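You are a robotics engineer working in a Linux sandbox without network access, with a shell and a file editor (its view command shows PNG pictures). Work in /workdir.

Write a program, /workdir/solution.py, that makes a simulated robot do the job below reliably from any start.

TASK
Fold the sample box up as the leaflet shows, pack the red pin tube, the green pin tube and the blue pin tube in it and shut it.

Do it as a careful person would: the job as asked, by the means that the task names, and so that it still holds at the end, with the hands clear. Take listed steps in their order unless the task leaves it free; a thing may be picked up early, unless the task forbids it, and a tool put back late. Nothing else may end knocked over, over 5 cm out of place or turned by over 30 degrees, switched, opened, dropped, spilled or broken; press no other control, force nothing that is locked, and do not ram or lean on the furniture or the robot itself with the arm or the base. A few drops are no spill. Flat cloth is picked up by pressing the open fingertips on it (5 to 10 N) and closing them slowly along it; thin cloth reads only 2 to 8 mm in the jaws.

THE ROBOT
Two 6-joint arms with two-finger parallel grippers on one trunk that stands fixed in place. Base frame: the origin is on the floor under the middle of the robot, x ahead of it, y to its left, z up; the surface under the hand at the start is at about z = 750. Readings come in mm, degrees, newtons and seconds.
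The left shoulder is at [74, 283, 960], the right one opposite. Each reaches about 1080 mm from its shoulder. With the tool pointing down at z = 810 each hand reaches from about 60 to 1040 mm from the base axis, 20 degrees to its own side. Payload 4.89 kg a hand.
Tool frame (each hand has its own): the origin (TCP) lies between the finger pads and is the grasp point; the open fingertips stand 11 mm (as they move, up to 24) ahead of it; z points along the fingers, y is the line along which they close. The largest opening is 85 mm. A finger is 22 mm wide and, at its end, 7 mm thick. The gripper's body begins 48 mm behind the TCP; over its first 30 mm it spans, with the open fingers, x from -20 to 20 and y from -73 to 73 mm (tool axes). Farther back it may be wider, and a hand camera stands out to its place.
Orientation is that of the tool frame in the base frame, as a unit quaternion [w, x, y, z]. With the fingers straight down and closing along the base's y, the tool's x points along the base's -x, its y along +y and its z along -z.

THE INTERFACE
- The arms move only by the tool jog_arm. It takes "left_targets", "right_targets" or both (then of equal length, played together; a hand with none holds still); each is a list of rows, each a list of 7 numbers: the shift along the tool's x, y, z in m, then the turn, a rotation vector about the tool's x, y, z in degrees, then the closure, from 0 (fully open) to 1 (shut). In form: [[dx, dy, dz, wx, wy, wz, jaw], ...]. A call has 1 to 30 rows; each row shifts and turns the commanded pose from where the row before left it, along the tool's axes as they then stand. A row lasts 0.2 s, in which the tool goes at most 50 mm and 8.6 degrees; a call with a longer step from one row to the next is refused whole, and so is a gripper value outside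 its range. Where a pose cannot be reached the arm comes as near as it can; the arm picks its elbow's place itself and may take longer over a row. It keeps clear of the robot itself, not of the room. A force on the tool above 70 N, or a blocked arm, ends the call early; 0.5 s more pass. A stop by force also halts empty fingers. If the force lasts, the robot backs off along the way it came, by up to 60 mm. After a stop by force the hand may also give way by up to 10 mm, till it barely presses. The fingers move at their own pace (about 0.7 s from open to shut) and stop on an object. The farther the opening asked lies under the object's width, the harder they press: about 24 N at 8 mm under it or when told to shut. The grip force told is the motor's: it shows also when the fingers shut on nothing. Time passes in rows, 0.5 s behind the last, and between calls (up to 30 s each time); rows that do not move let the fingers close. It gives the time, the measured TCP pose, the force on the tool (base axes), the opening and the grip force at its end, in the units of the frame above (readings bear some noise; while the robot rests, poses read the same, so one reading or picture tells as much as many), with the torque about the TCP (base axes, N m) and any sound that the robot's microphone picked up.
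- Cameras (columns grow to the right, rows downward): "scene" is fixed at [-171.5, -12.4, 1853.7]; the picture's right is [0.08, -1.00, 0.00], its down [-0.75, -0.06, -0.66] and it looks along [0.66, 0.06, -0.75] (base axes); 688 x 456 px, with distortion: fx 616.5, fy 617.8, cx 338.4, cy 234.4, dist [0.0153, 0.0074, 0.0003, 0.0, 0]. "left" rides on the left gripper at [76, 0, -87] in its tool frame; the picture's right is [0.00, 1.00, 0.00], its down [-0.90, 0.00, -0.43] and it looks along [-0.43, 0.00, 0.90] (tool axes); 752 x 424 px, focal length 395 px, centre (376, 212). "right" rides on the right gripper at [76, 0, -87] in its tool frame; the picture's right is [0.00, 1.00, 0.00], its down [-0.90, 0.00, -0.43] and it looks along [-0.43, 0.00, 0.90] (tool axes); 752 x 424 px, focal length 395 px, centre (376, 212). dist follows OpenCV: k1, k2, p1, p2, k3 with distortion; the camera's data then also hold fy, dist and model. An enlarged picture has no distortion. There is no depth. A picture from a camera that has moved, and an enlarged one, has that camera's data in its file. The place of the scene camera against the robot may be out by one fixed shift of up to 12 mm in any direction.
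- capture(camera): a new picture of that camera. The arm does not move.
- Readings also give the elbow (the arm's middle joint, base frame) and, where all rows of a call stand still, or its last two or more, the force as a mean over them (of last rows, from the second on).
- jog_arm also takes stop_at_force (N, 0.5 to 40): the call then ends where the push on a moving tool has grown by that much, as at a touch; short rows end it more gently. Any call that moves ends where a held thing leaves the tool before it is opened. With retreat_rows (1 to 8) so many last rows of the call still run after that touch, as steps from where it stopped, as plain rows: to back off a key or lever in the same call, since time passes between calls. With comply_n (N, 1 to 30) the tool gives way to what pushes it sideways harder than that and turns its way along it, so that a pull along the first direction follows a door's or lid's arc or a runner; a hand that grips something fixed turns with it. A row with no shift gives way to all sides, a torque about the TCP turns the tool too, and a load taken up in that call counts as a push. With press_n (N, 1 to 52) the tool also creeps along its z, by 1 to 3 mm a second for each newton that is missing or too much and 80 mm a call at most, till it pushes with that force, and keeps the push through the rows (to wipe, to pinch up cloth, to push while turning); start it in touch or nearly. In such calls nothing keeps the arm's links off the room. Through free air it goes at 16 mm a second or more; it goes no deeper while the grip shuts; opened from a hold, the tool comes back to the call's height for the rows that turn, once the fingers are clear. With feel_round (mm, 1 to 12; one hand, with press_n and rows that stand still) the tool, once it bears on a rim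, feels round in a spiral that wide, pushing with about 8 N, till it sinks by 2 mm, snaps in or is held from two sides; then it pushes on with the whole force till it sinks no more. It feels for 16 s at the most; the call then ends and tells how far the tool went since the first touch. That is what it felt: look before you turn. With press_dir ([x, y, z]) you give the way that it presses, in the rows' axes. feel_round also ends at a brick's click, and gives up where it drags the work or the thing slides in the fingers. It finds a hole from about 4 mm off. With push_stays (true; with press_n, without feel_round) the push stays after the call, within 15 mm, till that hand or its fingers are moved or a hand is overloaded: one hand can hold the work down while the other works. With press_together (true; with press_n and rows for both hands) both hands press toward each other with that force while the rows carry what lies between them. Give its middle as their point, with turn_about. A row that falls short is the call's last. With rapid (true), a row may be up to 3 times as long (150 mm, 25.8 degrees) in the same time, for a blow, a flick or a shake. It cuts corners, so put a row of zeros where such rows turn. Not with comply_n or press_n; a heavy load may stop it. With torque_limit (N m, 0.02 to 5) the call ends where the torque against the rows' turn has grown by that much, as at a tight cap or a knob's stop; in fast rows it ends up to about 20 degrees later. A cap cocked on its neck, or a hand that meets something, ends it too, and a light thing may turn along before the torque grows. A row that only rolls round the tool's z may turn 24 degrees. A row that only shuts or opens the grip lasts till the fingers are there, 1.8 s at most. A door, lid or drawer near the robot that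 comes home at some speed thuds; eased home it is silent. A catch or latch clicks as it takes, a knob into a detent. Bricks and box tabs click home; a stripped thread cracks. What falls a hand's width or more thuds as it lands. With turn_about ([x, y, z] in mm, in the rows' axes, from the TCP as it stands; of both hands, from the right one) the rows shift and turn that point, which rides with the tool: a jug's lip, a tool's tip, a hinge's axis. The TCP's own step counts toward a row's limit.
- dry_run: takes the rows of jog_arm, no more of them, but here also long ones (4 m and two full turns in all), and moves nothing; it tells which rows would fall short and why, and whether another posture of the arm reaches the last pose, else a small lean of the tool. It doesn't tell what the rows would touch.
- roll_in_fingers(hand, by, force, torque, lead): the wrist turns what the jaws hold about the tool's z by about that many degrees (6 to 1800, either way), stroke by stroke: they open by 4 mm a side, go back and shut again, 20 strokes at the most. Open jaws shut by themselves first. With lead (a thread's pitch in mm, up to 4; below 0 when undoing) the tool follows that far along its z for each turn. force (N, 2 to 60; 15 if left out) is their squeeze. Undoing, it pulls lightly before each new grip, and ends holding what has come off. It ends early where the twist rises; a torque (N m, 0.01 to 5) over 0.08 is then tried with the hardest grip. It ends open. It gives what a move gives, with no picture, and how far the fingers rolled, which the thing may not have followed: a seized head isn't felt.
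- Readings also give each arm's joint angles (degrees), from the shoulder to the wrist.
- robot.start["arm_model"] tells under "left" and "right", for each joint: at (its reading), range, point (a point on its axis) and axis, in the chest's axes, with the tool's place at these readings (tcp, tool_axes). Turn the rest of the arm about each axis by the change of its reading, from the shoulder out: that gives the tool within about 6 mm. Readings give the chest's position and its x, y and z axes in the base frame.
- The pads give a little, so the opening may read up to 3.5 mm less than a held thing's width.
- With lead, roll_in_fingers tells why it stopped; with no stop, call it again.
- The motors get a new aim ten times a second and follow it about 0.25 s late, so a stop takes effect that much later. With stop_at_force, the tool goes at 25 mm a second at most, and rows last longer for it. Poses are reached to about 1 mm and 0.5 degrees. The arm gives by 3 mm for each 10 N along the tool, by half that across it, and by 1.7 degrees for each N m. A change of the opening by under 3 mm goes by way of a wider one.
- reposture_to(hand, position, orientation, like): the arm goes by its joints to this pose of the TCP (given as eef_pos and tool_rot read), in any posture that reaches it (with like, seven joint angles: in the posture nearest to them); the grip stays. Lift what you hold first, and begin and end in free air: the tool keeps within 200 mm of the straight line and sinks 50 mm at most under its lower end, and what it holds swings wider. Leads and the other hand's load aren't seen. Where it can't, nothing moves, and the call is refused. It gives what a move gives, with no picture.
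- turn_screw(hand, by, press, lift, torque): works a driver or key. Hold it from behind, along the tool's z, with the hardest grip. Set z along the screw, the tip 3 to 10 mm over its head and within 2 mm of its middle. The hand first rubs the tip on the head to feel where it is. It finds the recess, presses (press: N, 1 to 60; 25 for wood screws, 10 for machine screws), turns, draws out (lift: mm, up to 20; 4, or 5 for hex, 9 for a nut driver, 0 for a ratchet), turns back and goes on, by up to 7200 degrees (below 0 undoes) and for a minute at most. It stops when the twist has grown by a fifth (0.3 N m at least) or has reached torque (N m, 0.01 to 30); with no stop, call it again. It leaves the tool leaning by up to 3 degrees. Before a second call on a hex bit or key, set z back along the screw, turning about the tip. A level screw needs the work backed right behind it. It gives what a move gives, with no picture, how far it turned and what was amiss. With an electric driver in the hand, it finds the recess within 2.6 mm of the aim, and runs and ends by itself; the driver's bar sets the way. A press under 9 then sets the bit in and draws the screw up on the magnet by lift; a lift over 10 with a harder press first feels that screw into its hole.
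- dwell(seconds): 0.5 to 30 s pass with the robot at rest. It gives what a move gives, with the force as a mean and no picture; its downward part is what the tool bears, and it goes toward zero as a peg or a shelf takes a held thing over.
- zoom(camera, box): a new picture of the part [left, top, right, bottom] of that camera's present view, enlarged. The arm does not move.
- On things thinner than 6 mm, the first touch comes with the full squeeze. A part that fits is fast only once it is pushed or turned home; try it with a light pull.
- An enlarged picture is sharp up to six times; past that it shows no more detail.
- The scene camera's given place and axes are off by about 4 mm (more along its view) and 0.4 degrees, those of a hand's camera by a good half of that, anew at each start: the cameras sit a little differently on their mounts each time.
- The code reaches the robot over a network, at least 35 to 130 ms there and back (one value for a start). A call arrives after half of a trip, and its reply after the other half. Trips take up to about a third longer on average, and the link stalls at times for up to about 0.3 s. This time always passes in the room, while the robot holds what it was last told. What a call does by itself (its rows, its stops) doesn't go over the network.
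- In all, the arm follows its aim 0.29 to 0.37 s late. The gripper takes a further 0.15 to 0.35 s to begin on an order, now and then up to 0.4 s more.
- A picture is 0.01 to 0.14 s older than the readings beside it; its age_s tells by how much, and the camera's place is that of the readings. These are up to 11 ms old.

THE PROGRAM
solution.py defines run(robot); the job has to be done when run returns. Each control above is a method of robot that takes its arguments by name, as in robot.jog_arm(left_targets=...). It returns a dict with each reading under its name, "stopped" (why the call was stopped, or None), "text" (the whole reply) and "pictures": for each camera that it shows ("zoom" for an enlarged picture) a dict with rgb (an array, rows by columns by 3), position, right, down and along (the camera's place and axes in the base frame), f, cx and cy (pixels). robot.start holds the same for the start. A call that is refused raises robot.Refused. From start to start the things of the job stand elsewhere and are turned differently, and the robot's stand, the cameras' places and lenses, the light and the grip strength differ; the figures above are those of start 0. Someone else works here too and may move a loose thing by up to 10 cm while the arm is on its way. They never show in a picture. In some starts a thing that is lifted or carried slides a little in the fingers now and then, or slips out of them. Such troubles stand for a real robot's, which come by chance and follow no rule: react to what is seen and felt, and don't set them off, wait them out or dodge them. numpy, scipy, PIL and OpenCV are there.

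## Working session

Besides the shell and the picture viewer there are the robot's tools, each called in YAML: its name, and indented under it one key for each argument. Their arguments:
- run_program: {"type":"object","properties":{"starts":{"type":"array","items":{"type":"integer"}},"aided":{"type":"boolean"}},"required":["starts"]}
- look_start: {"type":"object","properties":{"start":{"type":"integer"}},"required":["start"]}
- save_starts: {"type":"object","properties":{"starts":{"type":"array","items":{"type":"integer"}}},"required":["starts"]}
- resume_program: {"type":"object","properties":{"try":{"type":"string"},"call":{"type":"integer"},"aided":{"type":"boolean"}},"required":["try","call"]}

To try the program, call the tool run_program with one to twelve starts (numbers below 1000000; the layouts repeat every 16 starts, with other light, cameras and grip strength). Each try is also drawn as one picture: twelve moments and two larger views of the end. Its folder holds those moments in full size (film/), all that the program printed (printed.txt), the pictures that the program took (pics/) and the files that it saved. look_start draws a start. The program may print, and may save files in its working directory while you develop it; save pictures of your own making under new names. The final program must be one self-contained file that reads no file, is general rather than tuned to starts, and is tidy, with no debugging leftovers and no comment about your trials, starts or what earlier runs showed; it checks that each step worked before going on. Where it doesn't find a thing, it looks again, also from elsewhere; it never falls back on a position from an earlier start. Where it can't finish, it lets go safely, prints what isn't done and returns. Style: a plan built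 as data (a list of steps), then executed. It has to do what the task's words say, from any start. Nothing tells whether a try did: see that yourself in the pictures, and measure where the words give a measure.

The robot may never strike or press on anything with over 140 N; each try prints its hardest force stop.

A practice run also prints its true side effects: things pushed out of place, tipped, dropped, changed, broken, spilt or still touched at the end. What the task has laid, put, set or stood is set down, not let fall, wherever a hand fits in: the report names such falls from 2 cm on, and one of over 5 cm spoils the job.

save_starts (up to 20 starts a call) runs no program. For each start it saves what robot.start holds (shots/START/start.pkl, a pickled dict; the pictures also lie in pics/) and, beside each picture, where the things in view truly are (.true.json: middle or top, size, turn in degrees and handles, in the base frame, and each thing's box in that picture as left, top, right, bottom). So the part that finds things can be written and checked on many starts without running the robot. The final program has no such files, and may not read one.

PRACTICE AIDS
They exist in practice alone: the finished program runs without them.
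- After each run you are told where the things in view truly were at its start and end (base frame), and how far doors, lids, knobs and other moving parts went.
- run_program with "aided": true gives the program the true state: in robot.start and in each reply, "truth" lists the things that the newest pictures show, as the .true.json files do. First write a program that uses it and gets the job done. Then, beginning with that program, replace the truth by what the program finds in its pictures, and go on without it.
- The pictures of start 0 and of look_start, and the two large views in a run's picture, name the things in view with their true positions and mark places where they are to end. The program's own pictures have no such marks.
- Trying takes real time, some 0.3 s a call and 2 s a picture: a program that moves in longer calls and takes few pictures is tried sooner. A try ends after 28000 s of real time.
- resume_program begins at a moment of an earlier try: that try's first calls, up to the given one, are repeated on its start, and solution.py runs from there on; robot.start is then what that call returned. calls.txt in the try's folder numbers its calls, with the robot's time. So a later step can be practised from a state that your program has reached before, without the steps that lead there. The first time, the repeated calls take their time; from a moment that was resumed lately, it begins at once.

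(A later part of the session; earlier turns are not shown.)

run_program:
  starts: [0,1,2,3,4,5,6,7,8,9,11,14]
  aided: true

```text
start 0: the program ran to its end; ended at 1937 s after 987 calls; force stops 0; side effects: none; picture: runs/060_start0/film.png
truly, at the start (base frame, mm): sample box middle [769.0, 74.0, 751.0], turned -62.0 degrees; red pin tube middle [454.0, -95.0, 760.0], turned 59.0 degrees; sample box inside top [771.0, 75.0, 753.0], turned -62.0 degrees; green pin tube middle [482.0, 82.0, 760.0], turned -156.0 degrees; blue pin tube middle [621.0, -139.0, 760.0], turned -85.0 degrees; sample box left back ear middle [781.0, 211.0, 751.0], turned to 0.0 degrees (shut 90.0, open 0.0); sample box left side middle [715.0, 176.0, 751.0], turned to 0.0 degrees (shut 90.0, open 0.0); sample box right front ear middle [756.0, -64.0, 751.0], turned to 0.0 degrees (shut 90.0, open 0.0); sample box left lid wing middle [851.0, 237.0, 751.0], turned to 0.0 degrees (shut 90.0, open 0.0); sample box inner wall middle [663.0, 17.0, 751.0], turned to 0.0 degrees (shut 90.0, open 0.0); sample box left front ear middle [647.0, 140.0, 751.0], turned to 0.0 degrees (shut 90.0, open 0.0); sample box wall top middle [683.0, 28.0, 751.0], turned to -0.0 degrees (shut 90.0, open 0.0); sample box front wall middle [702.0, 38.0, 751.0], turned to -0.0 degrees (shut 90.0, open 0.0); sample box back wall middle [836.0, 110.0, 751.0], turned to -0.0 degrees (shut 90.0, open 0.0); sample box right side middle [824.0, -28.0, 751.0], turned to 0.0 degrees (shut 90.0, open 0.0); sample box lid middle [898.0, 143.0, 751.0], turned to -0.0 degrees (shut 90.0, open 0.0)
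truly, at the end (base frame, mm): sample box middle [602.0, 4.0, 751.0], turned -51.0 degrees; red pin tube middle [588.0, -11.0, 763.0], turned 128.0 degrees; sample box inside top [603.0, 5.0, 753.0], turned -51.0 degrees; green pin tube middle [603.0, 4.0, 763.0], turned 129.0 degrees; blue pin tube middle [626.0, 19.0, 763.0], turned -51.0 degrees; sample box left lid wing middle [584.0, 108.0, 829.0], turned to 88.8 degrees (shut 90.0, open 0.0)
truly, parts that move: sample box left back ear turns from 90 (shut) to 0 (open) degrees: 0 at the start, -24 to 162.9 on the way, 88.9 at the end; sample box left side turns from 90 (shut) to 0 (open) degrees: 0 at the start, 0 to 144.4 on the way, 91.3 at the end; sample box right front ear turns from 90 (shut) to 0 (open) degrees: 0 at the start, -14.5 to 152.2 on the way, 89.5 at the end; sample box left lid wing turns from 90 (shut) to 0 (open) degrees: 0 at the start, 0 to 171 on the way, 88.8 at the end; sample box inner wall turns from 90 (shut) to 0 (open) degrees: 0 at the start, 0 to 126.4 on the way, 95.2 at the end; sample box left front ear turns from 90 (shut) to 0 (open) degrees: 0 at the start, -24 to 149.9 on the way, 89.5 at the end; sample box wall top turns from 90 (shut) to 0 (open) degrees: -0 at the start, -0 to 88.5 on the way, 83.6 at the end; sample box front wall turns from 90 (shut) to 0 (open) degrees: -0 at the start, -0.1 to 90.7 on the way, 89.2 at the end

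start 1: the program ran to its end; ended at 1898 s after 930 calls; force stops 0; side effects: none; picture: runs/060_start1/film.png
truly, at the start (base frame, mm): sample box middle [801.0, 71.0, 751.0], turned -40.0 degrees; red pin tube middle [547.0, 14.0, 760.0], turned -136.0 degrees; sample box inside top [802.0, 72.0, 753.0], turned -40.0 degrees; green pin tube middle [614.0, -153.0, 760.0], turned 61.0 degrees; blue pin tube middle [589.0, -57.0, 760.0], turned -137.0 degrees; sample box left lid wing middle [817.0, 252.0, 751.0], turned to 0.0 degrees (shut 90.0, open 0.0); sample box left back ear middle [761.0, 203.0, 751.0], turned to 0.0 degrees (shut 90.0, open 0.0); sample box left side middle [712.0, 146.0, 751.0], turned to 0.0 degrees (shut 90.0, open 0.0); sample box inner wall middle [723.0, -21.0, 751.0], turned to 0.0 degrees (shut 90.0, open 0.0); sample box lid middle [895.0, 182.0, 751.0], turned to -0.0 degrees (shut 90.0, open 0.0); sample box back wall middle [850.0, 128.0, 751.0], turned to -0.0 degrees (shut 90.0, open 0.0); leaflet middle [937.0, -124.0, 883.0], turned -137.0 degrees; sample box left front ear middle [663.0, 87.0, 751.0], turned to 0.0 degrees (shut 90.0, open 0.0); sample box lid flap middle [938.0, 232.0, 751.0], turned to 0.0 degrees (shut 90.0, open 0.0); sample box wall top middle [737.0, -4.0, 751.0], turned to -0.0 degrees (shut 90.0, open 0.0); sample box right front ear middle [839.0, -63.0, 751.0], turned to 0.0 degrees (shut 90.0, open 0.0)
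truly, at the end (base frame, mm): sample box middle [553.0, -33.0, 751.0], turned -40.0 degrees; sample box inside top [554.0, -32.0, 753.0], turned -40.0 degrees; sample box wall top middle [518.0, -74.0, 790.0], turned to 76.0 degrees (shut 90.0, open 0.0)
truly, parts that move: sample box left lid wing turns from 90 (shut) to 0 (open) degrees: 0 at the start, 0 to 169.1 on the way, 93.9 at the end; sample box left back ear turns from 90 (shut) to 0 (open) degrees: 0 at the start, -25.9 to 171.4 on the way, 89.3 at the end; sample box left side turns from 90 (shut) to 0 (open) degrees: 0 at the start, 0 to 145.1 on the way, 89 at the end; sample box inner wall turns from 90 (shut) to 0 (open) degrees: 0 at the start, 0 to 128.9 on the way, 102.6 at the end; sample box lid turns from 90 (shut) to 0 (open) degrees: -0 at the start, -0.1 to 92.8 on the way, 92.8 at the end; sample box back wall turns from 90 (shut) to 0 (open) degrees: -0 at the start, -0.2 to 90.9 on the way, 88.4 at the end; sample box left front ear turns from 90 (shut) to 0 (open) degrees: 0 at the start, -25.9 to 152.9 on the way, 89.5 at the end; sample box lid flap turns from 90 (shut) to 0 (open) degrees: 0 at the start, 0 to 103.9 on the way, 87 at the end

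start 2: the program ran to its end; ended at 1909 s after 1014 calls; force stops 0; side effects: none; picture: runs/060_start2/film.png
truly, at the start (base frame, mm): sample box middle [774.0, 191.0, 751.0], turned -92.0 degrees; red pin tube middle [644.0, -185.0, 760.0], turned -102.0 degrees; sample box inside top [776.0, 191.0, 753.0], turned -92.0 degrees; green pin tube middle [721.0, -77.0, 760.0], turned -87.0 degrees; blue pin tube middle [833.0, -149.0, 760.0], turned 14.0 degrees; sample box inner wall middle [654.0, 195.0, 751.0], turned to 0.0 degrees (shut 90.0, open 0.0); sample box wall top middle [676.0, 194.0, 751.0], turned to -0.0 degrees (shut 90.0, open 0.0); sample box front wall middle [698.0, 194.0, 751.0], turned to -0.0 degrees (shut 90.0, open 0.0); sample box left front ear middle [701.0, 309.0, 751.0], turned to 0.0 degrees (shut 90.0, open 0.0); sample box right front ear middle [693.0, 78.0, 751.0], turned to 0.0 degrees (shut 90.0, open 0.0); sample box left side middle [778.0, 307.0, 751.0], turned to 0.0 degrees (shut 90.0, open 0.0); sample box right side middle [770.0, 76.0, 751.0], turned to 0.0 degrees (shut 90.0, open 0.0); sample box back wall middle [850.0, 189.0, 751.0], turned to -0.0 degrees (shut 90.0, open 0.0); sample box left back ear middle [853.0, 304.0, 751.0], turned to 0.0 degrees (shut 90.0, open 0.0)
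truly, at the end (base frame, mm): sample box middle [694.0, -33.0, 751.0], turned -1.0 degrees; red pin tube middle [693.0, -52.0, 763.0], turned -1.0 degrees; sample box inside top [694.0, -32.0, 753.0], turned -1.0 degrees; green pin tube middle [694.0, -32.0, 763.0], turned 179.0 degrees; blue pin tube middle [692.0, -9.0, 763.0], turned -1.0 degrees
truly, parts that move: sample box inner wall turns from 90 (shut) to 0 (open) degrees: 0 at the start, 0 to 124.5 on the way, 95.8 at the end; sample box wall top turns from 90 (shut) to 0 (open) degrees: -0 at the start, -0 to 89 on the way, 83 at the end; sample box front wall turns from 90 (shut) to 0 (open) degrees: -0 at the start, -0.1 to 90.7 on the way, 89.2 at the end; sample box left front ear turns from 90 (shut) to 0 (open) degrees: 0 at the start, -13.1 to 152.6 on the way, 89.5 at the end; sample box right front ear turns from 90 (shut) to 0 (open) degrees: 0 at the start, -19.9 to 150.1 on the way, 89.4 at the end; sample box left side turns from 90 (shut) to 0 (open) degrees: 0 at the start, 0 to 140.4 on the way, 91.8 at the end; sample box right side turns from 90 (shut) to 0 (open) degrees: 0 at the start, 0 to 142.9 on the way, 88.5 at the end; sample box back wall turns from 90 (shut) to 0 (open) degrees: -0 at the start, -0.4 to 90.7 on the way, 52.1 at the end

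start 3: the program ran to its end; ended at 2033 s after 978 calls; force stops 0; side effects: none; picture: runs/060_start3/film.png
truly, at the start (base frame, mm): sample box middle [769.0, 234.0, 751.0], turned 62.0 degrees; red pin tube middle [628.0, -8.0, 760.0], turned 48.0 degrees; sample box inside top [767.0, 235.0, 753.0], turned 62.0 degrees; green pin tube middle [490.0, -59.0, 760.0], turned -59.0 degrees; blue pin tube middle [438.0, 95.0, 760.0], turned -150.0 degrees; leaflet middle [827.0, -80.0, 883.0], turned -139.0 degrees; sample box right lid wing middle [689.0, 398.0, 751.0], turned to 0.0 degrees (shut 90.0, open 0.0); sample box lid flap middle [582.0, 335.0, 751.0], turned to -0.0 degrees (shut 90.0, open 0.0); sample box lid middle [640.0, 304.0, 751.0], turned to -0.0 degrees (shut 90.0, open 0.0); sample box right back ear middle [758.0, 371.0, 751.0], turned to 0.0 degrees (shut 90.0, open 0.0); sample box back wall middle [702.0, 270.0, 751.0], turned to -0.0 degrees (shut 90.0, open 0.0); sample box left lid wing middle [588.0, 212.0, 751.0], turned to 0.0 degrees (shut 90.0, open 0.0); sample box left side middle [714.0, 132.0, 751.0], turned to 0.0 degrees (shut 90.0, open 0.0); sample box left front ear middle [781.0, 96.0, 751.0], turned to 0.0 degrees (shut 90.0, open 0.0); sample box right side middle [824.0, 335.0, 751.0], turned to 0.0 degrees (shut 90.0, open 0.0); sample box left back ear middle [648.0, 168.0, 751.0], turned to 0.0 degrees (shut 90.0, open 0.0)
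truly, at the end (base frame, mm): sample box middle [498.0, 99.0, 751.0], turned -52.0 degrees; red pin tube middle [484.0, 86.0, 763.0], turned 128.0 degrees; sample box inside top [499.0, 100.0, 753.0], turned -52.0 degrees; green pin tube middle [501.0, 99.0, 763.0], turned -52.0 degrees; blue pin tube middle [518.0, 115.0, 763.0], turned 129.0 degrees; sample box left lid wing middle [482.0, 203.0, 829.0], turned to 89.2 degrees (shut 90.0, open 0.0); sample box lid flap middle [530.0, 124.0, 892.0], turned to 22.1 degrees (shut 90.0, open 0.0); sample box left back ear middle [495.0, 191.0, 770.0], turned to 89.0 degrees (shut 90.0, open 0.0); sample box lid middle [549.0, 139.0, 831.0], turned to 54.7 degrees (shut 90.0, open 0.0); sample box left side middle [439.0, 175.0, 771.0], turned to 91.6 degrees (shut 90.0, open 0.0); sample box back wall middle [552.0, 141.0, 767.0], turned to 52.4 degrees (shut 90.0, open 0.0); sample box wall top middle [456.0, 66.0, 790.0], turned to 82.0 degrees (shut 90.0, open 0.0)
truly, parts that move: sample box right lid wing turns from 90 (shut) to 0 (open) degrees: 0 at the start, 0 to 169.8 on the way, 89 at the end; sample box lid flap turns from 90 (shut) to 0 (open) degrees: -0 at the start, -3.5 to 106.1 on the way, 22.1 at the end; sample box lid turns from 90 (shut) to 0 (open) degrees: -0 at the start, -0.1 to 91.6 on the way, 54.7 at the end; sample box right back ear turns from 90 (shut) to 0 (open) degrees: 0 at the start, -14.4 to 168.8 on the way, 89 at the end; sample box back wall turns from 90 (shut) to 0 (open) degrees: -0 at the start, -0.2 to 90.8 on the way, 52.4 at the end; sample box left lid wing turns from 90 (shut) to 0 (open) degrees: 0 at the start, 0 to 170.6 on the way, 89.2 at the end; sample box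 left side turns from 90 (shut) to 0 (open) degrees: 0 at the start, 0 to 143.6 on the way, 91.6 at the end; sample box left front ear turns from 90 (shut) to 0 (open) degrees: 0 at the start, -22 to 152.2 on the way, 89.5 at the end

start 4: the program ran to its end; ended at 1976 s after 981 calls; force stops 0; side effects: none; picture: runs/060_start4/film.png
truly, at the start (base frame, mm): sample box middle [830.0, 74.0, 751.0], turned 42.0 degrees; red pin tube middle [544.0, -13.0, 760.0], turned -76.0 degrees; sample box inside top [829.0, 75.0, 753.0], turned 42.0 degrees; green pin tube middle [695.0, -208.0, 760.0], turned 88.0 degrees; blue pin tube middle [659.0, -96.0, 760.0], turned -127.0 degrees; sample box lid flap middle [688.0, 232.0, 751.0], turned to 0.0 degrees (shut 90.0, open 0.0); sample box left lid wing middle [652.0, 113.0, 751.0], turned to 0.0 degrees (shut 90.0, open 0.0); sample box lid middle [732.0, 182.0, 751.0], turned to -0.0 degrees (shut 90.0, open 0.0); sample box left back ear middle [694.0, 52.0, 751.0], turned to 0.0 degrees (shut 90.0, open 0.0); sample box right lid wing middle [809.0, 255.0, 751.0], turned to 0.0 degrees (shut 90.0, open 0.0); sample box back wall middle [779.0, 130.0, 751.0], turned to -0.0 degrees (shut 90.0, open 0.0); sample box left side middle [744.0, -4.0, 751.0], turned to 0.0 degrees (shut 90.0, open 0.0); sample box left front ear middle [795.0, -61.0, 751.0], turned to 0.0 degrees (shut 90.0, open 0.0); sample box right back ear middle [866.0, 206.0, 751.0], turned to 0.0 degrees (shut 90.0, open 0.0)
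truly, at the end (base frame, mm): sample box middle [557.0, -123.0, 751.0], turned -40.0 degrees; sample box inside top [558.0, -121.0, 753.0], turned -40.0 degrees; sample box wall top middle [523.0, -164.0, 790.0], turned to 81.5 degrees (shut 90.0, open 0.0); sample box front wall middle [521.0, -166.0, 771.0], turned to 89.2 degrees (shut 90.0, open 0.0); sample box inner wall middle [526.0, -161.0, 772.0], turned to 97.3 degrees (shut 90.0, open 0.0); sample box lid flap middle [528.0, -158.0, 772.0], turned to 85.9 degrees (shut 90.0, open 0.0); sample box lid middle [561.0, -118.0, 788.0], turned to 93.7 degrees (shut 90.0, open 0.0); sample box right side middle [632.0, -184.0, 771.0], turned to 89.2 degrees (shut 90.0, open 0.0)
truly, parts that move: sample box lid flap turns from 90 (shut) to 0 (open) degrees: 0 at the start, 0 to 112.1 on the way, 85.9 at the end; sample box left lid wing turns from 90 (shut) to 0 (open) degrees: 0 at the start, 0 to 170.3 on the way, 93.6 at the end; sample box lid turns from 90 (shut) to 0 (open) degrees: -0 at the start, -0.1 to 93.7 on the way, 93.7 at the end; sample box left back ear turns from 90 (shut) to 0 (open) degrees: 0 at the start, -27.8 to 167.3 on the way, 89.3 at the end; sample box right lid wing turns from 90 (shut) to 0 (open) degrees: 0 at the start, 0 to 170.3 on the way, 93.6 at the end; sample box back wall turns from 90 (shut) to 0 (open) degrees: -0 at the start, -0.2 to 90.9 on the way, 87.8 at the end; sample box left side turns from 90 (shut) to 0 (open) degrees: 0 at the start, 0 to 145.8 on the way, 89.2 at the end; sample box left front ear turns from 90 (shut) to 0 (open) degrees: 0 at the start, -27.8 to 161.1 on the way, 89.5 at the end

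start 5: the program ran to its end; ended at 1936 s after 964 calls; force stops 0; side effects: none; picture: runs/060_start5/film.png
truly, at the start (base frame, mm): sample box middle [696.0, 151.0, 751.0], turned -46.0 degrees; red pin tube middle [465.0, 55.0, 760.0], turned -128.0 degrees; sample box inside top [698.0, 152.0, 753.0], turned -46.0 degrees; green pin tube middle [546.0, -125.0, 760.0], turned 149.0 degrees; blue pin tube middle [572.0, -50.0, 760.0], turned -54.0 degrees; sample box left side middle [616.0, 234.0, 751.0], turned to 0.0 degrees (shut 90.0, open 0.0); sample box left back ear middle [671.0, 286.0, 751.0], turned to 0.0 degrees (shut 90.0, open 0.0); sample box left front ear middle [561.0, 181.0, 751.0], turned to 0.0 degrees (shut 90.0, open 0.0); sample box left lid wing middle [731.0, 330.0, 751.0], turned to 0.0 degrees (shut 90.0, open 0.0); sample box back wall middle [751.0, 203.0, 751.0], turned to -0.0 degrees (shut 90.0, open 0.0); sample box front wall middle [642.0, 98.0, 751.0], turned to -0.0 degrees (shut 90.0, open 0.0); sample box wall top middle [625.0, 83.0, 751.0], turned to -0.0 degrees (shut 90.0, open 0.0); sample box inner wall middle [610.0, 68.0, 751.0], turned to 0.0 degrees (shut 90.0, open 0.0); sample box lid middle [802.0, 252.0, 751.0], turned to -0.0 degrees (shut 90.0, open 0.0); sample box lid flap middle [850.0, 297.0, 751.0], turned to 0.0 degrees (shut 90.0, open 0.0); sample box right front ear middle [721.0, 14.0, 751.0], turned to 0.0 degrees (shut 90.0, open 0.0)
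truly, at the end (base frame, mm): sample box inside top [546.0, 129.0, 753.0], turned -42.0 degrees; sample box left lid wing middle [480.0, 193.0, 773.0], turned to 89.4 degrees (shut 90.0, open 0.0); sample box left side middle [473.0, 191.0, 771.0], turned to 91.7 degrees (shut 90.0, open 0.0); sample box lid middle [550.0, 133.0, 787.0], turned to 95.9 degrees (shut 90.0, open 0.0); sample box back wall middle [583.0, 171.0, 771.0], turned to 86.9 degrees (shut 90.0, open 0.0); sample box wall top middle [509.0, 88.0, 790.0], turned to 81.4 degrees (shut 90.0, open 0.0); sample box lid flap middle [515.0, 94.0, 770.0], turned to 83.4 degrees (shut 90.0, open 0.0); sample box inner wall middle [512.0, 90.0, 772.0], turned to 97.5 degrees (shut 90.0, open 0.0); sample box front wall middle [507.0, 85.0, 771.0], turned to 89.3 degrees (shut 90.0, open 0.0)
truly, parts that move: sample box left side turns from 90 (shut) to 0 (open) degrees: 0 at the start, 0 to 142.6 on the way, 91.7 at the end; sample box left back ear turns from 90 (shut) to 0 (open) degrees: 0 at the start, -19.1 to 167.1 on the way, 89.4 at the end; sample box left front ear turns from 90 (shut) to 0 (open) degrees: 0 at the start, -19.1 to 154.4 on the way, 89.5 at the end; sample box left lid wing turns from 90 (shut) to 0 (open) degrees: 0 at the start, -0.2 to 169.7 on the way, 89.4 at the end; sample box back wall turns from 90 (shut) to 0 (open) degrees: -0 at the start, -0.1 to 90.7 on the way, 86.9 at the end; sample box front wall turns from 90 (shut) to 0 (open) degrees: -0 at the start, -0.1 to 90.8 on the way, 89.3 at the end; sample box wall top turns from 90 (shut) to 0 (open) degrees: -0 at the start, -0 to 87.2 on the way, 81.4 at the end; sample box inner wall turns from 90 (shut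) to 0 (open) degrees: 0 at the start, 0 to 123.4 on the way, 97.5 at the end

start 6: the program ran to its end; ended at 1252 s after 646 calls; force stops 1, the hardest at 70 N; side effects: none; picture: runs/060_start6/film.png
truly, at the start (base frame, mm): sample box middle [774.0, 155.0, 751.0], turned -142.0 degrees; red pin tube middle [482.0, -51.0, 760.0], turned 75.0 degrees; sample box inside top [775.0, 154.0, 753.0], turned -142.0 degrees; green pin tube middle [610.0, -60.0, 760.0], turned -143.0 degrees; blue pin tube middle [736.0, -171.0, 760.0], turned -150.0 degrees; sample box inner wall middle [701.0, 250.0, 751.0], turned to 0.0 degrees (shut 90.0, open 0.0); sample box right front ear middle [636.0, 146.0, 751.0], turned to 0.0 degrees (shut 90.0, open 0.0); sample box wall top middle [714.0, 233.0, 751.0], turned to -0.0 degrees (shut 90.0, open 0.0); sample box front wall middle [728.0, 215.0, 751.0], turned to -0.0 degrees (shut 90.0, open 0.0); sample box right side middle [682.0, 85.0, 751.0], turned to 0.0 degrees (shut 90.0, open 0.0); sample box left front ear middle [819.0, 286.0, 751.0], turned to 0.0 degrees (shut 90.0, open 0.0); sample box right back ear middle [728.0, 25.0, 751.0], turned to 0.0 degrees (shut 90.0, open 0.0); sample box left side middle [866.0, 226.0, 751.0], turned to 0.0 degrees (shut 90.0, open 0.0); sample box right lid wing middle [781.0, -27.0, 751.0], turned to 0.0 degrees (shut 90.0, open 0.0); sample box back wall middle [820.0, 95.0, 751.0], turned to -0.0 degrees (shut 90.0, open 0.0)
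truly, at the end (base frame, mm): sample box middle [732.0, 82.0, 751.0], turned -51.0 degrees; red pin tube middle [736.0, 86.0, 763.0], turned 123.0 degrees; sample box inside top [733.0, 83.0, 753.0], turned -51.0 degrees; green pin tube middle [576.0, -181.0, 760.0], turned 135.0 degrees; blue pin tube middle [736.0, -171.0, 760.0], turned -150.0 degrees
truly, parts that move: sample box inner wall turns from 90 (shut) to 0 (open) degrees: 0 at the start, 0 to 123.7 on the way, 94.5 at the end; sample box right front ear turns from 90 (shut) to 0 (open) degrees: 0 at the start, -17.7 to 152 on the way, 89.5 at the end; sample box wall top turns from 90 (shut) to 0 (open) degrees: -0 at the start, -0 to 87.4 on the way, 84.4 at the end; sample box front wall turns from 90 (shut) to 0 (open) degrees: -0 at the start, -0 to 90.7 on the way, 89.2 at the end; sample box right side turns from 90 (shut) to 0 (open) degrees: 0 at the start, 0 to 142.1 on the way, 88.8 at the end; sample box left front ear turns from 90 (shut) to 0 (open) degrees: 0 at the start, -26.6 to 147.9 on the way, 89.5 at the end; sample box right back ear turns from 90 (shut) to 0 (open) degrees: 0 at the start, -17.6 to 172 on the way, 95.8 at the end; sample box left side turns from 90 (shut) to 0 (open) degrees: 0 at the start, 0 to 145.3 on the way, 88.8 at the end

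start 7: the program ran to its end; ended at 1861 s after 939 calls; force stops 0; side effects: none; picture: runs/060_start7/film.png
truly, at the start (base frame, mm): sample box middle [779.0, 189.0, 751.0], turned -141.0 degrees; red pin tube middle [476.0, 39.0, 760.0], turned -165.0 degrees; sample box inside top [780.0, 188.0, 753.0], turned -141.0 degrees; green pin tube middle [583.0, -50.0, 760.0], turned 16.0 degrees; blue pin tube middle [650.0, -162.0, 760.0], turned -142.0 degrees; sample box inner wall middle [704.0, 283.0, 751.0], turned to 0.0 degrees (shut 90.0, open 0.0); sample box wall top middle [718.0, 266.0, 751.0], turned to -0.0 degrees (shut 90.0, open 0.0); sample box front wall middle [732.0, 249.0, 751.0], turned to -0.0 degrees (shut 90.0, open 0.0); sample box left front ear middle [821.0, 321.0, 751.0], turned to 0.0 degrees (shut 90.0, open 0.0); sample box right front ear middle [641.0, 177.0, 751.0], turned to 0.0 degrees (shut 90.0, open 0.0); sample box left side middle [870.0, 262.0, 751.0], turned to 0.0 degrees (shut 90.0, open 0.0); sample box right side middle [689.0, 117.0, 751.0], turned to 0.0 degrees (shut 90.0, open 0.0); sample box back wall middle [827.0, 130.0, 751.0], turned to -0.0 degrees (shut 90.0, open 0.0); sample box left back ear middle [916.0, 203.0, 751.0], turned to 0.0 degrees (shut 90.0, open 0.0); sample box right back ear middle [736.0, 59.0, 751.0], turned to 0.0 degrees (shut 90.0, open 0.0); sample box right lid wing middle [790.0, 7.0, 751.0], turned to 0.0 degrees (shut 90.0, open 0.0)
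truly, at the end (base frame, mm): sample box middle [574.0, 3.0, 751.0], turned -53.0 degrees; sample box inside top [575.0, 4.0, 753.0], turned -53.0 degrees
truly, parts that move: sample box inner wall turns from 90 (shut) to 0 (open) degrees: 0 at the start, 0 to 127 on the way, 97.3 at the end; sample box wall top turns from 90 (shut) to 0 (open) degrees: -0 at the start, -0 to 88.5 on the way, 81.5 at the end; sample box front wall turns from 90 (shut) to 0 (open) degrees: -0 at the start, -0.1 to 90.8 on the way, 89.3 at the end; sample box left front ear turns from 90 (shut) to 0 (open) degrees: 0 at the start, -14.1 to 154.9 on the way, 89.5 at the end; sample box right front ear turns from 90 (shut) to 0 (open) degrees: 0 at the start, -21.1 to 151.5 on the way, 89.5 at the end; sample box left side turns from 90 (shut) to 0 (open) degrees: 0 at the start, 0 to 140.9 on the way, 90.2 at the end; sample box right side turns from 90 (shut) to 0 (open) degrees: 0 at the start, 0 to 143.3 on the way, 89.4 at the end; sample box back wall turns from 90 (shut) to 0 (open) degrees: -0 at the start, -0.5 to 90.8 on the way, 87.1 at the end

start 8: the program ran to its end; ended at 2048 s after 981 calls; force stops 0; side effects: none; picture: runs/060_start8/film.png
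truly, at the start (base frame, mm): sample box middle [818.0, 150.0, 751.0], turned -17.0 degrees; red pin tube middle [557.0, 3.0, 760.0], turned 155.0 degrees; sample box inside top [818.0, 151.0, 753.0], turned -17.0 degrees; green pin tube middle [687.0, 31.0, 760.0], turned -43.0 degrees; blue pin tube middle [717.0, -152.0, 760.0], turned -29.0 degrees; sample box left side middle [707.0, 184.0, 751.0], turned to 0.0 degrees (shut 90.0, open 0.0); sample box left back ear middle [730.0, 256.0, 751.0], turned to 0.0 degrees (shut 90.0, open 0.0); sample box left front ear middle [685.0, 111.0, 751.0], turned to 0.0 degrees (shut 90.0, open 0.0); sample box left lid wing middle [761.0, 323.0, 751.0], turned to 0.0 degrees (shut 90.0, open 0.0)
truly, at the end (base frame, mm): sample box middle [594.0, -25.0, 751.0], turned -48.0 degrees; red pin tube middle [580.0, -41.0, 763.0], turned 134.0 degrees; sample box inside top [595.0, -24.0, 753.0], turned -48.0 degrees; green pin tube middle [595.0, -26.0, 763.0], turned -47.0 degrees; blue pin tube middle [614.0, -9.0, 763.0], turned -48.0 degrees; sample box left lid wing middle [570.0, 78.0, 830.0], turned to 89.2 degrees (shut 90.0, open 0.0)
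truly, parts that move: sample box left side turns from 90 (shut) to 0 (open) degrees: 0 at the start, 0 to 144.3 on the way, 91.6 at the end; sample box left back ear turns from 90 (shut) to 0 (open) degrees: 0 at the start, -23.8 to 166.1 on the way, 90 at the end; sample box left front ear turns from 90 (shut) to 0 (open) degrees: 0 at the start, -23.8 to 151.4 on the way, 89.5 at the end; sample box left lid wing turns from 90 (shut) to 0 (open) degrees: 0 at the start, 0 to 170.6 on the way, 89.2 at the end; sample box back wall turns from 90 (shut) to 0 (open) degrees: -0 at the start, -0.1 to 90.8 on the way, 84.3 at the end; sample box lid turns from 90 (shut) to 0 (open) degrees: -0 at the start, -0.2 to 90.1 on the way, 53.7 at the end; sample box front wall turns from 90 (shut) to 0 (open) degrees: -0 at the start, -0 to 90.9 on the way, 89.3 at the end; sample box lid flap turns from 90 (shut) to 0 (open) degrees: 0 at the start, 0 to 100.8 on the way, 30.9 at the end

start 9: the program ran to its end; ended at 1846 s after 923 calls; force stops 0; side effects: none; picture: runs/060_start9/film.png
truly, at the start (base frame, mm): sample box middle [759.0, 125.0, 751.0], turned -41.0 degrees; red pin tube middle [641.0, -198.0, 760.0], turned 42.0 degrees; sample box inside top [760.0, 126.0, 753.0], turned -41.0 degrees; green pin tube middle [420.0, 26.0, 760.0], turned -129.0 degrees; blue pin tube middle [544.0, -150.0, 760.0], turned -153.0 degrees; sample box left front ear middle [622.0, 141.0, 751.0], turned to 0.0 degrees (shut 90.0, open 0.0); sample box left side middle [671.0, 200.0, 751.0], turned to 0.0 degrees (shut 90.0, open 0.0); sample box left back ear middle [720.0, 257.0, 751.0], turned to 0.0 degrees (shut 90.0, open 0.0); sample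 box wall top middle [696.0, 50.0, 751.0], turned to -0.0 degrees (shut 90.0, open 0.0); sample box inner wall middle [681.0, 33.0, 751.0], turned to 0.0 degrees (shut 90.0, open 0.0); sample box front wall middle [710.0, 67.0, 751.0], turned to -0.0 degrees (shut 90.0, open 0.0); sample box left lid wing middle [776.0, 306.0, 751.0], turned to 0.0 degrees (shut 90.0, open 0.0); sample box back wall middle [809.0, 182.0, 751.0], turned to -0.0 degrees (shut 90.0, open 0.0); sample box lid middle [854.0, 236.0, 751.0], turned to -0.0 degrees (shut 90.0, open 0.0); sample box right front ear middle [797.0, -9.0, 751.0], turned to 0.0 degrees (shut 90.0, open 0.0); sample box right side middle [847.0, 50.0, 751.0], turned to 0.0 degrees (shut 90.0, open 0.0)
truly, at the end (base frame, mm): sample box middle [578.0, 10.0, 751.0], turned -49.0 degrees; sample box inside top [579.0, 11.0, 753.0], turned -49.0 degrees; sample box left lid wing middle [522.0, 82.0, 774.0], turned to 92.9 degrees (shut 90.0, open 0.0)
truly, parts that move: sample box left front ear turns from 90 (shut) to 0 (open) degrees: 0 at the start, -22 to 150.7 on the way, 89.5 at the end; sample box left side turns from 90 (shut) to 0 (open) degrees: 0 at the start, 0 to 143.6 on the way, 89.3 at the end; sample box left back ear turns from 90 (shut) to 0 (open) degrees: 0 at the start, -22 to 164.3 on the way, 89.2 at the end; sample box wall top turns from 90 (shut) to 0 (open) degrees: -0 at the start, -0 to 84.8 on the way, 84.4 at the end; sample box inner wall turns from 90 (shut) to 0 (open) degrees: 0 at the start, 0 to 126.7 on the way, 94.4 at the end; sample box front wall turns from 90 (shut) to 0 (open) degrees: -0 at the start, -0 to 90.7 on the way, 89.2 at the end; sample box left lid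 wing turns from 90 (shut) to 0 (open) degrees: 0 at the start, 0 to 170.4 on the way, 92.9 at the end; sample box back wall turns from 90 (shut) to 0 (open) degrees: -0 at the start, -0.2 to 90.7 on the way, 87.2 at the end

start 11: the program ran to its end; ended at 1701 s after 830 calls; force stops 0; side effects: none; picture: runs/060_start11/film.png
truly, at the start (base frame, mm): sample box middle [709.0, 164.0, 751.0], turned -62.0 degrees; red pin tube middle [387.0, -36.0, 760.0], turned -78.0 degrees; sample box inside top [710.0, 165.0, 753.0], turned -62.0 degrees; green pin tube middle [541.0, 5.0, 760.0], turned -25.0 degrees; blue pin tube middle [582.0, -193.0, 760.0], turned 128.0 degrees; leaflet middle [857.0, -58.0, 883.0], turned -141.0 degrees; sample box left front ear middle [587.0, 230.0, 751.0], turned to 0.0 degrees (shut 90.0, open 0.0); sample box right front ear middle [695.0, 26.0, 751.0], turned to 0.0 degrees (shut 90.0, open 0.0); sample box left side middle [655.0, 266.0, 751.0], turned to 0.0 degrees (shut 90.0, open 0.0); sample box inner wall middle [602.0, 108.0, 751.0], turned to 0.0 degrees (shut 90.0, open 0.0); sample box wall top middle [622.0, 118.0, 751.0], turned to -0.0 degrees (shut 90.0, open 0.0); sample box front wall middle [642.0, 129.0, 751.0], turned to -0.0 degrees (shut 90.0, open 0.0); sample box right side middle [763.0, 62.0, 751.0], turned to 0.0 degrees (shut 90.0, open 0.0); sample box left back ear middle [721.0, 301.0, 751.0], turned to 0.0 degrees (shut 90.0, open 0.0); sample box back wall middle [776.0, 199.0, 751.0], turned to -0.0 degrees (shut 90.0, open 0.0); sample box right back ear middle [829.0, 97.0, 751.0], turned to 0.0 degrees (shut 90.0, open 0.0)
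truly, at the end (base frame, mm): sample box inside top [554.0, 155.0, 753.0], turned -45.0 degrees; sample box left lid wing middle [492.0, 221.0, 773.0], turned to 94.0 degrees (shut 90.0, open 0.0); sample box left side middle [485.0, 221.0, 771.0], turned to 91.9 degrees (shut 90.0, open 0.0); sample box lid middle [558.0, 158.0, 787.0], turned to 95.8 degrees (shut 90.0, open 0.0); sample box back wall middle [594.0, 194.0, 771.0], turned to 86.9 degrees (shut 90.0, open 0.0); sample box wall top middle [516.0, 115.0, 790.0], turned to 79.4 degrees (shut 90.0, open 0.0); sample box inner wall middle [518.0, 118.0, 772.0], turned to 99.4 degrees (shut 90.0, open 0.0); sample box lid flap middle [521.0, 121.0, 770.0], turned to 83.4 degrees (shut 90.0, open 0.0); sample box front wall middle [513.0, 113.0, 771.0], turned to 89.3 degrees (shut 90.0, open 0.0)
truly, parts that move: sample box left front ear turns from 90 (shut) to 0 (open) degrees: 0 at the start, -23 to 154.6 on the way, 89.5 at the end; sample box right front ear turns from 90 (shut) to 0 (open) degrees: 0 at the start, -23.2 to 152.3 on the way, 89.5 at the end; sample box left side turns from 90 (shut) to 0 (open) degrees: 0 at the start, 0 to 144 on the way, 91.9 at the end; sample box inner wall turns from 90 (shut) to 0 (open) degrees: 0 at the start, 0 to 128.2 on the way, 99.4 at the end; sample box wall top turns from 90 (shut) to 0 (open) degrees: -0 at the start, -0 to 88 on the way, 79.4 at the end; sample box front wall turns from 90 (shut) to 0 (open) degrees: -0 at the start, -0.1 to 90.8 on the way, 89.3 at the end; sample box right side turns from 90 (shut) to 0 (open) degrees: 0 at the start, 0 to 144.1 on the way, 89.7 at the end; sample box left back ear turns from 90 (shut) to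 0 (open) degrees: 0 at the start, -23 to 165.3 on the way, 89.4 at the end

start 14: the program ran to its end; ended at 1858 s after 956 calls; force stops 0; side effects: none; picture: runs/060_start14/film.png
truly, at the start (base frame, mm): sample box middle [718.0, 144.0, 751.0], turned -77.0 degrees; red pin tube middle [709.0, -174.0, 760.0], turned -52.0 degrees; sample box inside top [720.0, 144.0, 753.0], turned -77.0 degrees; green pin tube middle [752.0, -27.0, 760.0], turned 179.0 degrees; blue pin tube middle [904.0, -99.0, 760.0], turned -122.0 degrees; sample box left side middle [692.0, 256.0, 751.0], turned to 0.0 degrees (shut 90.0, open 0.0); sample box left back ear middle [765.0, 273.0, 751.0], turned to 0.0 degrees (shut 90.0, open 0.0); sample box left front ear middle [617.0, 239.0, 751.0], turned to 0.0 degrees (shut 90.0, open 0.0); sample box left lid wing middle [839.0, 281.0, 751.0], turned to 0.0 degrees (shut 90.0, open 0.0); sample box back wall middle [792.0, 161.0, 751.0], turned to -0.0 degrees (shut 90.0, open 0.0); sample box front wall middle [645.0, 126.0, 751.0], turned to -0.0 degrees (shut 90.0, open 0.0); sample box wall top middle [623.0, 121.0, 751.0], turned to -0.0 degrees (shut 90.0, open 0.0); sample box inner wall middle [601.0, 116.0, 751.0], turned to -0.0 degrees (shut 90.0, open 0.0); sample box lid middle [861.0, 177.0, 751.0], turned to -0.0 degrees (shut 90.0, open 0.0); sample box lid flap middle [925.0, 192.0, 751.0], turned to 0.0 degrees (shut 90.0, open 0.0); sample box right side middle [745.0, 31.0, 751.0], turned to 0.0 degrees (shut 90.0, open 0.0)
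truly, at the end (base frame, mm): sample box middle [678.0, -26.0, 751.0], turned 3.0 degrees; sample box inside top [678.0, -25.0, 753.0], turned 3.0 degrees
truly, parts that move: sample box left side turns from 90 (shut) to 0 (open) degrees: 0 at the start, 0 to 144.5 on the way, 89.4 at the end; sample box left back ear turns from 90 (shut) to 0 (open) degrees: 0 at the start, -24.4 to 167.8 on the way, 89.3 at the end; sample box left front ear turns from 90 (shut) to 0 (open) degrees: 0 at the start, -24.4 to 154.2 on the way, 89.5 at the end; sample box left lid wing turns from 90 (shut) to 0 (open) degrees: 0 at the start, -1.3 to 165.5 on the way, 90.8 at the end; sample box back wall turns from 90 (shut) to 0 (open) degrees: -0 at the start, -0.3 to 90.8 on the way, 87.9 at the end; sample box front wall turns from 90 (shut) to 0 (open) degrees: -0 at the start, -0 to 90.8 on the way, 89.3 at the end; sample box wall top turns from 90 (shut) to 0 (open) degrees: -0 at the start, -0 to 87.4 on the way, 80.1 at the end; sample box inner wall turns from 90 (shut) to 0 (open) degrees: -0 at the start, -0 to 125.1 on the way, 98.6 at the end
```

```bash
cd /workdir/dev; ./sm '060*'
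```

```text
060_start0 t1920 FAIL at shut the lid with its wings an [93 bring tray within reac x2] [268 straighten left side x1 the box is not where it was] [406 pack red pin tube x2 a tube slipped out of the hand] [468 push red pin tube to f x2 the right hand met something on its way down] [517 pack green pin tube x2 the right hand met something on its way down] [719 right wing x2 the box is not where it was] [830 shut lid with its wing x4]
060_start1 t1887 ok [80 bring tray within reac x2] [246 left back ear x1 the box is not where it was] [281 bring tray within reac x2] [524 pack green pin tube x2 the green tube is not in the hand] [599 pack blue pin tube x2 a tube slipped out of the hand] [683 push right back ear x1 the left hand met something on its way down] [774 right wing x2 the box is not where it was]
060_start11 t1690 ok [126 second side x1 the box is not where it was] [446 pack green pin tube x2 a tube slipped out of the hand] [518 pack blue pin tube x2 the blue tube is out of reach] [756 shut lid with its wing x2 the right hand found nothing to press on]
060_start14 t1850 ok [86 bring tray within reac x2] [341 roll front wall over e x2 the box is not where it was] [419 pack red pin tube x1 the right hand met something on its way down] [462 bring tray within reac x2] [563 pack green pin tube x2 a tube slipped out of the hand] [807 flap x1 the box is not where it was]
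060_start2 t1899 FAIL at shut the lid with its wings an [101 bring tray within reac x2] [284 straighten left side x1 the box is not where it was] [446 pack red pin tube x2 a tube slipped out of the hand] [525 pack green pin tube x2 the right hand met something on its way down] [642 push blue pin tube to  x2 the box is not where it was] [828 raise lid x1 the box is not where it was] [909 shut lid with its wing x4 the box is not where it was; the box is not where it was; the box is not where it was]
060_start3 t2022 FAIL at shut the lid with its wings an [76 bring tray within reac x2] [299 stand front wall x2 the box is not where it was] [412 pack red pin tube x2 the red tube is not in the hand] [531 pack blue pin tube x2 a tube slipped out of the hand] [599 push blue pin tube to  x2 the left hand met something on its way down] [774 raise lid x2 the right hand found nothing to press on] [827 shut lid with its wing x4]
060_start4 t1968 ok [105 bring tray within reac x2] [211 right back ear x1 the box is not where it was] [449 pack red pin tube x2 a tube slipped out of the hand] [531 pack green pin tube x3 the left hand met something on its way down] [709 push left back ear x1 the left hand met something on its way down] [811 flap x2 the box is not where it was] [898 shut lid with its wing x2]
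060_start5 t1924 ok [237 straighten right side x1 the left hand met something on its way down] [268 bring tray within reac x2] [431 push red pin tube to f x2 the box is not where it was] [481 pack green pin tube x2 the right hand met something on its way down] [550 pack blue pin tube x2 a tube slipped out of the hand] [693 left wing x2 the box is not where it was] [849 shut lid with its wing x3]
060_start6 t1241 FAIL at push the red pin tube to the f [103 bring tray within reac x2] [211 right back ear x2 the box is not where it was] [370 stand front wall x2 a stroke was stopped: stopped in row 5 (right hand): the for] [484 pack red pin tube x2 the red tube is not in the hand] [548 push red pin tube to f x4 the box is not where it was; the right hand met something on its way down; the right hand met something on its way down; the right hand met something on its way down]
060_start7 t1853 ok [96 bring tray within reac x2] [160 second side x2 the box is not where it was] [491 pack green pin tube x2 the green tube is not in the hand] [562 pack blue pin tube x2 a tube slipped out of the hand] [628 push blue pin tube to  x2 the box is not where it was] [761 right wing x2 the right hand met something on its way down] [865 shut lid with its wing x2]
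060_start8 t2036 FAIL at shut the lid with its wings an [83 bring tray within reac x2] [286 straighten right side x1 the left hand met something on its way down] [401 pack red pin tube x2 the red tube is not in the hand] [462 push red pin tube to f x2 the box is not where it was] [570 pack blue pin tube x2 a tube slipped out of the hand] [711 right wing x1 the box is not where it was] [833 shut lid with its wing x4]
060_start9 t1836 ok [151 right front ear x2 the box is not where it was] [456 pack green pin tube x2 the right hand met something on its way down] [538 pack blue pin tube x2 a tube slipped out of the hand] [640 push left back ear x1 the left hand met something on its way down] [765 raise lid x1 the right hand found nothing to press on] [845 shut lid with its wing x2]
```

```bash
cd /workdir/dev; for s in 0 3 8 2 4 5 7 9 1 11 14; do echo "=== $s $(grep -o "tuck.: .[a-z]*" ../runs/060_start$s/log.txt)"; ./l 060_start$s "raise the lid" | sed -E 's/ ?[RL](S|FE|BE)-?[0-9]+(\([+-][0-9]+\))?//g; s/ (FW|WT|IW)[0-9]+(\([+-][0-9]+\))?//g; s/\.0//g; s/cpu[0-9.]+//' | grep -v "cast 42\|cast 36\|^##\|^ !" | cut -c1-150; done
```

```text
=== 0 tuck': 'catch

 look 830 t1557 [609.1 10.3 -51 ] BW45 L27 F36 RW98 LW90  err [1.1 -0.7 0 ] L21(+6) F47(-11)
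 INJ tuck 94
 look 867 t1640 [608.2 8.1 -51.1] BW56 L43 F52 RW100 LW86  err [1.2 -0.9 -0.1] L50(-7) F39(+13) RW94(+6)(+34
 look 905 t1728 [606.7 6.7 -51.2] BW52 L50 F42 RW100 LW84  err [1.7 -0.3 -0.2] F31(+11) RW93(+7) LW90(-
 look 943 t1822 [604.4 5.4 -51.1] BW54 L48 F48 RW100 LW84  err [1.4 -0.6 -0.1] L54(-6) F28(+20) RW92(+8)(+34
 look 981 t1920 [602.9 3.3 -51.2] BW54 L48 F49 RW94 LW84  err [0.9 -0.7 -0.2] L54(-7) F27(+22) LW89(-5)
=== 3 tuck': 'catch

 INJ box [-22.4 -34.7] -2
raise the lid: the right hand found nothing to press on
 look 804 t1604 [508.7 106.3 -51.3] F56 RW96 LW98  err [0.7 -0.7 -0.3]
 look 827 t1659 [508.2 106.8 -51.4] BW51 L16 F54 RW97 LW96  err [0.2 -1.2 -0.4] L21(-5)
 INJ tuck 94
 look 864 t1742 [505.2 104.6 -51.5] BW52 L56 F16 RW106 LW94  err [0.2 -1.4 -0.5] F30(-14) RW94(+12)
 look 902 t1831 [503.5 102.6 -51.7] BW54 L54 F16 RW104 LW94  err [0.5 -1.4 0.3] F26(-10) RW93(+11)
 look 938 t1924 [501.8 100.4 -52 ] BW51 L58 F9 RW104 LW90  err [-0.2 -1.6 -0 ] L53(+5) F24(-15) RW90(+14)
 look 974 t2022 [498.5 97.8 -52.2] BW66 L44 F8 RW106 LW102  err [0.5 -1.2 -0.2] L55(-11) F22(-15) RW89(+18) LW89(+13)
=== 8 tuck': 'out

 look 833 t1665 [602.3 -20.3 -47.4] BW36 L36 F40 RW100 LW96  err [0.3 -2.3 -0.4] L30(+6) F50(-10) RW95(+5)
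 INJ tuck 66
 look 867 t1746 [601.3 -20.8 -47.3] BW46 L61 F12 RW98 LW96  err [0.3 -1.8 -0.3] L51(+10) F31(-19)
 look 903 t1837 [598.4 -23.5 -47.3] BW48 L62 F20 RW98 LW94  err [0.4 -1.5 -0.3] L54(+8) F35(-15)
 look 939 t1933 [596 -25.8 -47.4] BW50 L60 F20 RW94 LW92  err [1 -1.8 -0.4] L54(+6) F34(-14)
 look 977 t2036 [594.6 -27.3 -47.6] BW51 L58 F20 RW96 LW90  err [0.6 -2.3 0.4] L54(+4) F31(-11) RW90(+6)
=== 2 tuck': 'catch

 INJ box [59.9 9.7] 2
raise the lid: the box is not where it was
 look 867 t1618 [754.6 -19.6 0.6] F54 RW98 LW94  err [0.6 1.4 -0.4]
 look 884 t1648 [693 -26.9 -0.9] F54 RW98 LW94 err [0 2.1 0.1]
 look 909 t1699 [694 -27.5 -0.8] BW48 L20 F50 RW98 LW94  err [-0 1.5 0.2]
 INJ tuck 94
 look 944 t1781 [694.2 -31.4 -0.8] BW72 L27 F88 RW110 LW92  err [0.2 1.6 0.2] BW52(+20) L50(-23) F39(+49) RW94(+15)(-
 cast 46 left [0 -53 43] lean -120 27
shut the lid with its wings and flap inside: the box is not where it was
 look 966 t1823 [694.1 -31.7 -0.8] BW72 L27 F88 RW110 LW92 err [0.1 1.3 0.2] BW52(+20) L50(-23) F39(+49) RW94(+15)
 cast 46 left [0 -53 43] lean -120 27
shut the lid with its wings and flap inside: the box is not where it was
 look 988 t1862 [694.2 -31.5 -0.8] BW72 L27 F88 RW110 LW92 err [0.2 1.5 0.2] BW52(+20) L50(-23) F39(+49) RW94(+15)
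 cast 46 left [-0 -53 43] lean -120 27
shut the lid with its wings and flap inside: the box is not where it was
 look 1008 t1899 [694.3 -31.3 -0.9] BW72 L27 F88 RW110 LW92 err [0.3 1.7 0.1] BW52(+20) L50(-23) F39(+49) RW94(+15) LBE
=== 4 tuck': 'catch

 look 898 t1789 [562 -116.9 -39.5] BW49 L15 F56 RW96 LW96  err [2 1.1 -0.5] L20(-5) F49(+7)
 INJ tuck 94
 look 939 t1876 [561.2 -118.6 -39.7] BW50 L58 F14 RW101 LW96  err [2.2 1.4 -0.7] L50(+8) F38(-23) RW95(+6)
 look 977 t1968 [559.2 -121.5 -39.9] BW87 L95 F87 RW101 LW96 err [2.2 1.5 0.1] RW94(+7)
=== 5 tuck': 'catch

 look 849 t1652 [547.5 133.8 -41.6] BW45 L27 F36 RW103 LW96  err [-0.5 0.8 0.4] L21(+6) F48(-12) RW95(+8)(+
 INJ tuck 94
 look 884 t1738 [545.8 132.1 -41.4] BW56 L52 F16 RW98 LW94  err [-0.2 1.1 -0.4] F28(-12)
 look 922 t1830 [544.6 130.9 -41.5] BW54 L54 F14 RW99 LW94  err [-0.4 1.9 0.5] F20(-6) RW94(+5)
 look 956 t1924 [544.8 128.5 -41.6] BW87 L95 F87 RW99 LW94  err [-0.2 0.5 0.4] RW91(+8) LW89(+4)
=== 7 tuck': 'catch

 look 865 t1686 [586.5 13.2 -53.2] BW42 L31 F36 RW97 LW96  err [0.5 1.2 -0.2] L20(+10) F49(-13)
 INJ tuck 94
 look 897 t1766 [575 5.5 -53.1] BW56 L43 F44 RW100 LW94  err [0 1.5 -0.1] F49(-5) RW94(+6)
 look 935 t1853 [574.6 4.2 -53 ] BW87 L95 F87 RW100 LW94 err [0.6 1.2 0 ] RW93(+7)
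=== 9 tuck': 'catch

 INJ box [81.8 -17.3] 10
raise the lid: the right hand found nothing to press on
 look 799 t1567 [629.8 -65.2 -39 ] F50 RW98 LW94  err [-0.2 -1.2 -0 ]
 look 816 t1598 [585 14.7 -48.4] F50 RW98 LW94  err [-0 -1.3 -0.4]
 look 845 t1665 [584.8 14.6 -48.3] BW28 L34 F60 RW92 LW98  err [-0.2 -1.4 -0.3] F54(+6)
 INJ tuck 94
 look 882 t1749 [580.3 12.1 -48.7] BW52 L47 F52 RW102 LW90  err [-0.7 -1.9 0.3] F46(+6) RW94(+8) LW95(-4)
 look 917 t1836 [577.5 8 -48.9] BW87 L96 F87 RW102 LW90 err [-0.5 -2 0.1] RW93(+9)
=== 1 tuck': 'none

 look 888 t1802 [556.1 -32.5 -40.4] BW43 L23 F60 RW96 LW102  err [2.1 -0.5 -0.4] F52(+8) LW94(+8)
 look 924 t1887 [555 -33 -40.3] BW87 L96 F87 RW96 LW102  err [2 -0 -0.3] LW94(+8)
=== 11 tuck': 'catch

 look 756 t1536 [540.5 109.6 -50.5] BW40 L27 F53 RW98 LW94  err [0.5 0.6 0.5] L33(-6)
 INJ box [-25.5 39.7] 6
 INJ tuck 94
shut the lid with its wings and flap inside: the right hand found nothing to press on
 look 788 t1603 [555.1 155.1 -44.7] BW40 L27 F53 RW98 LW94  err [0.1 0.1 0.3] L33(-6)
 look 824 t1690 [553.7 154.2 -44.8] BW87 L96 F87 RW98 LW94  err [0.7 1.2 0.2] RW94(+5)
=== 14 tuck': 'none

 look 913 t1763 [676.7 -24.3 2.4] BW42 L25 F58 RW98 LW94  err [-1.3 1.7 0.4] L30(-5) F53(+5)
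 look 952 t1850 [676.6 -25.5 2.5] BW87 L95 F87 RW98 LW94 err [-1.4 0.5 -0.5] RW94(+4)
```

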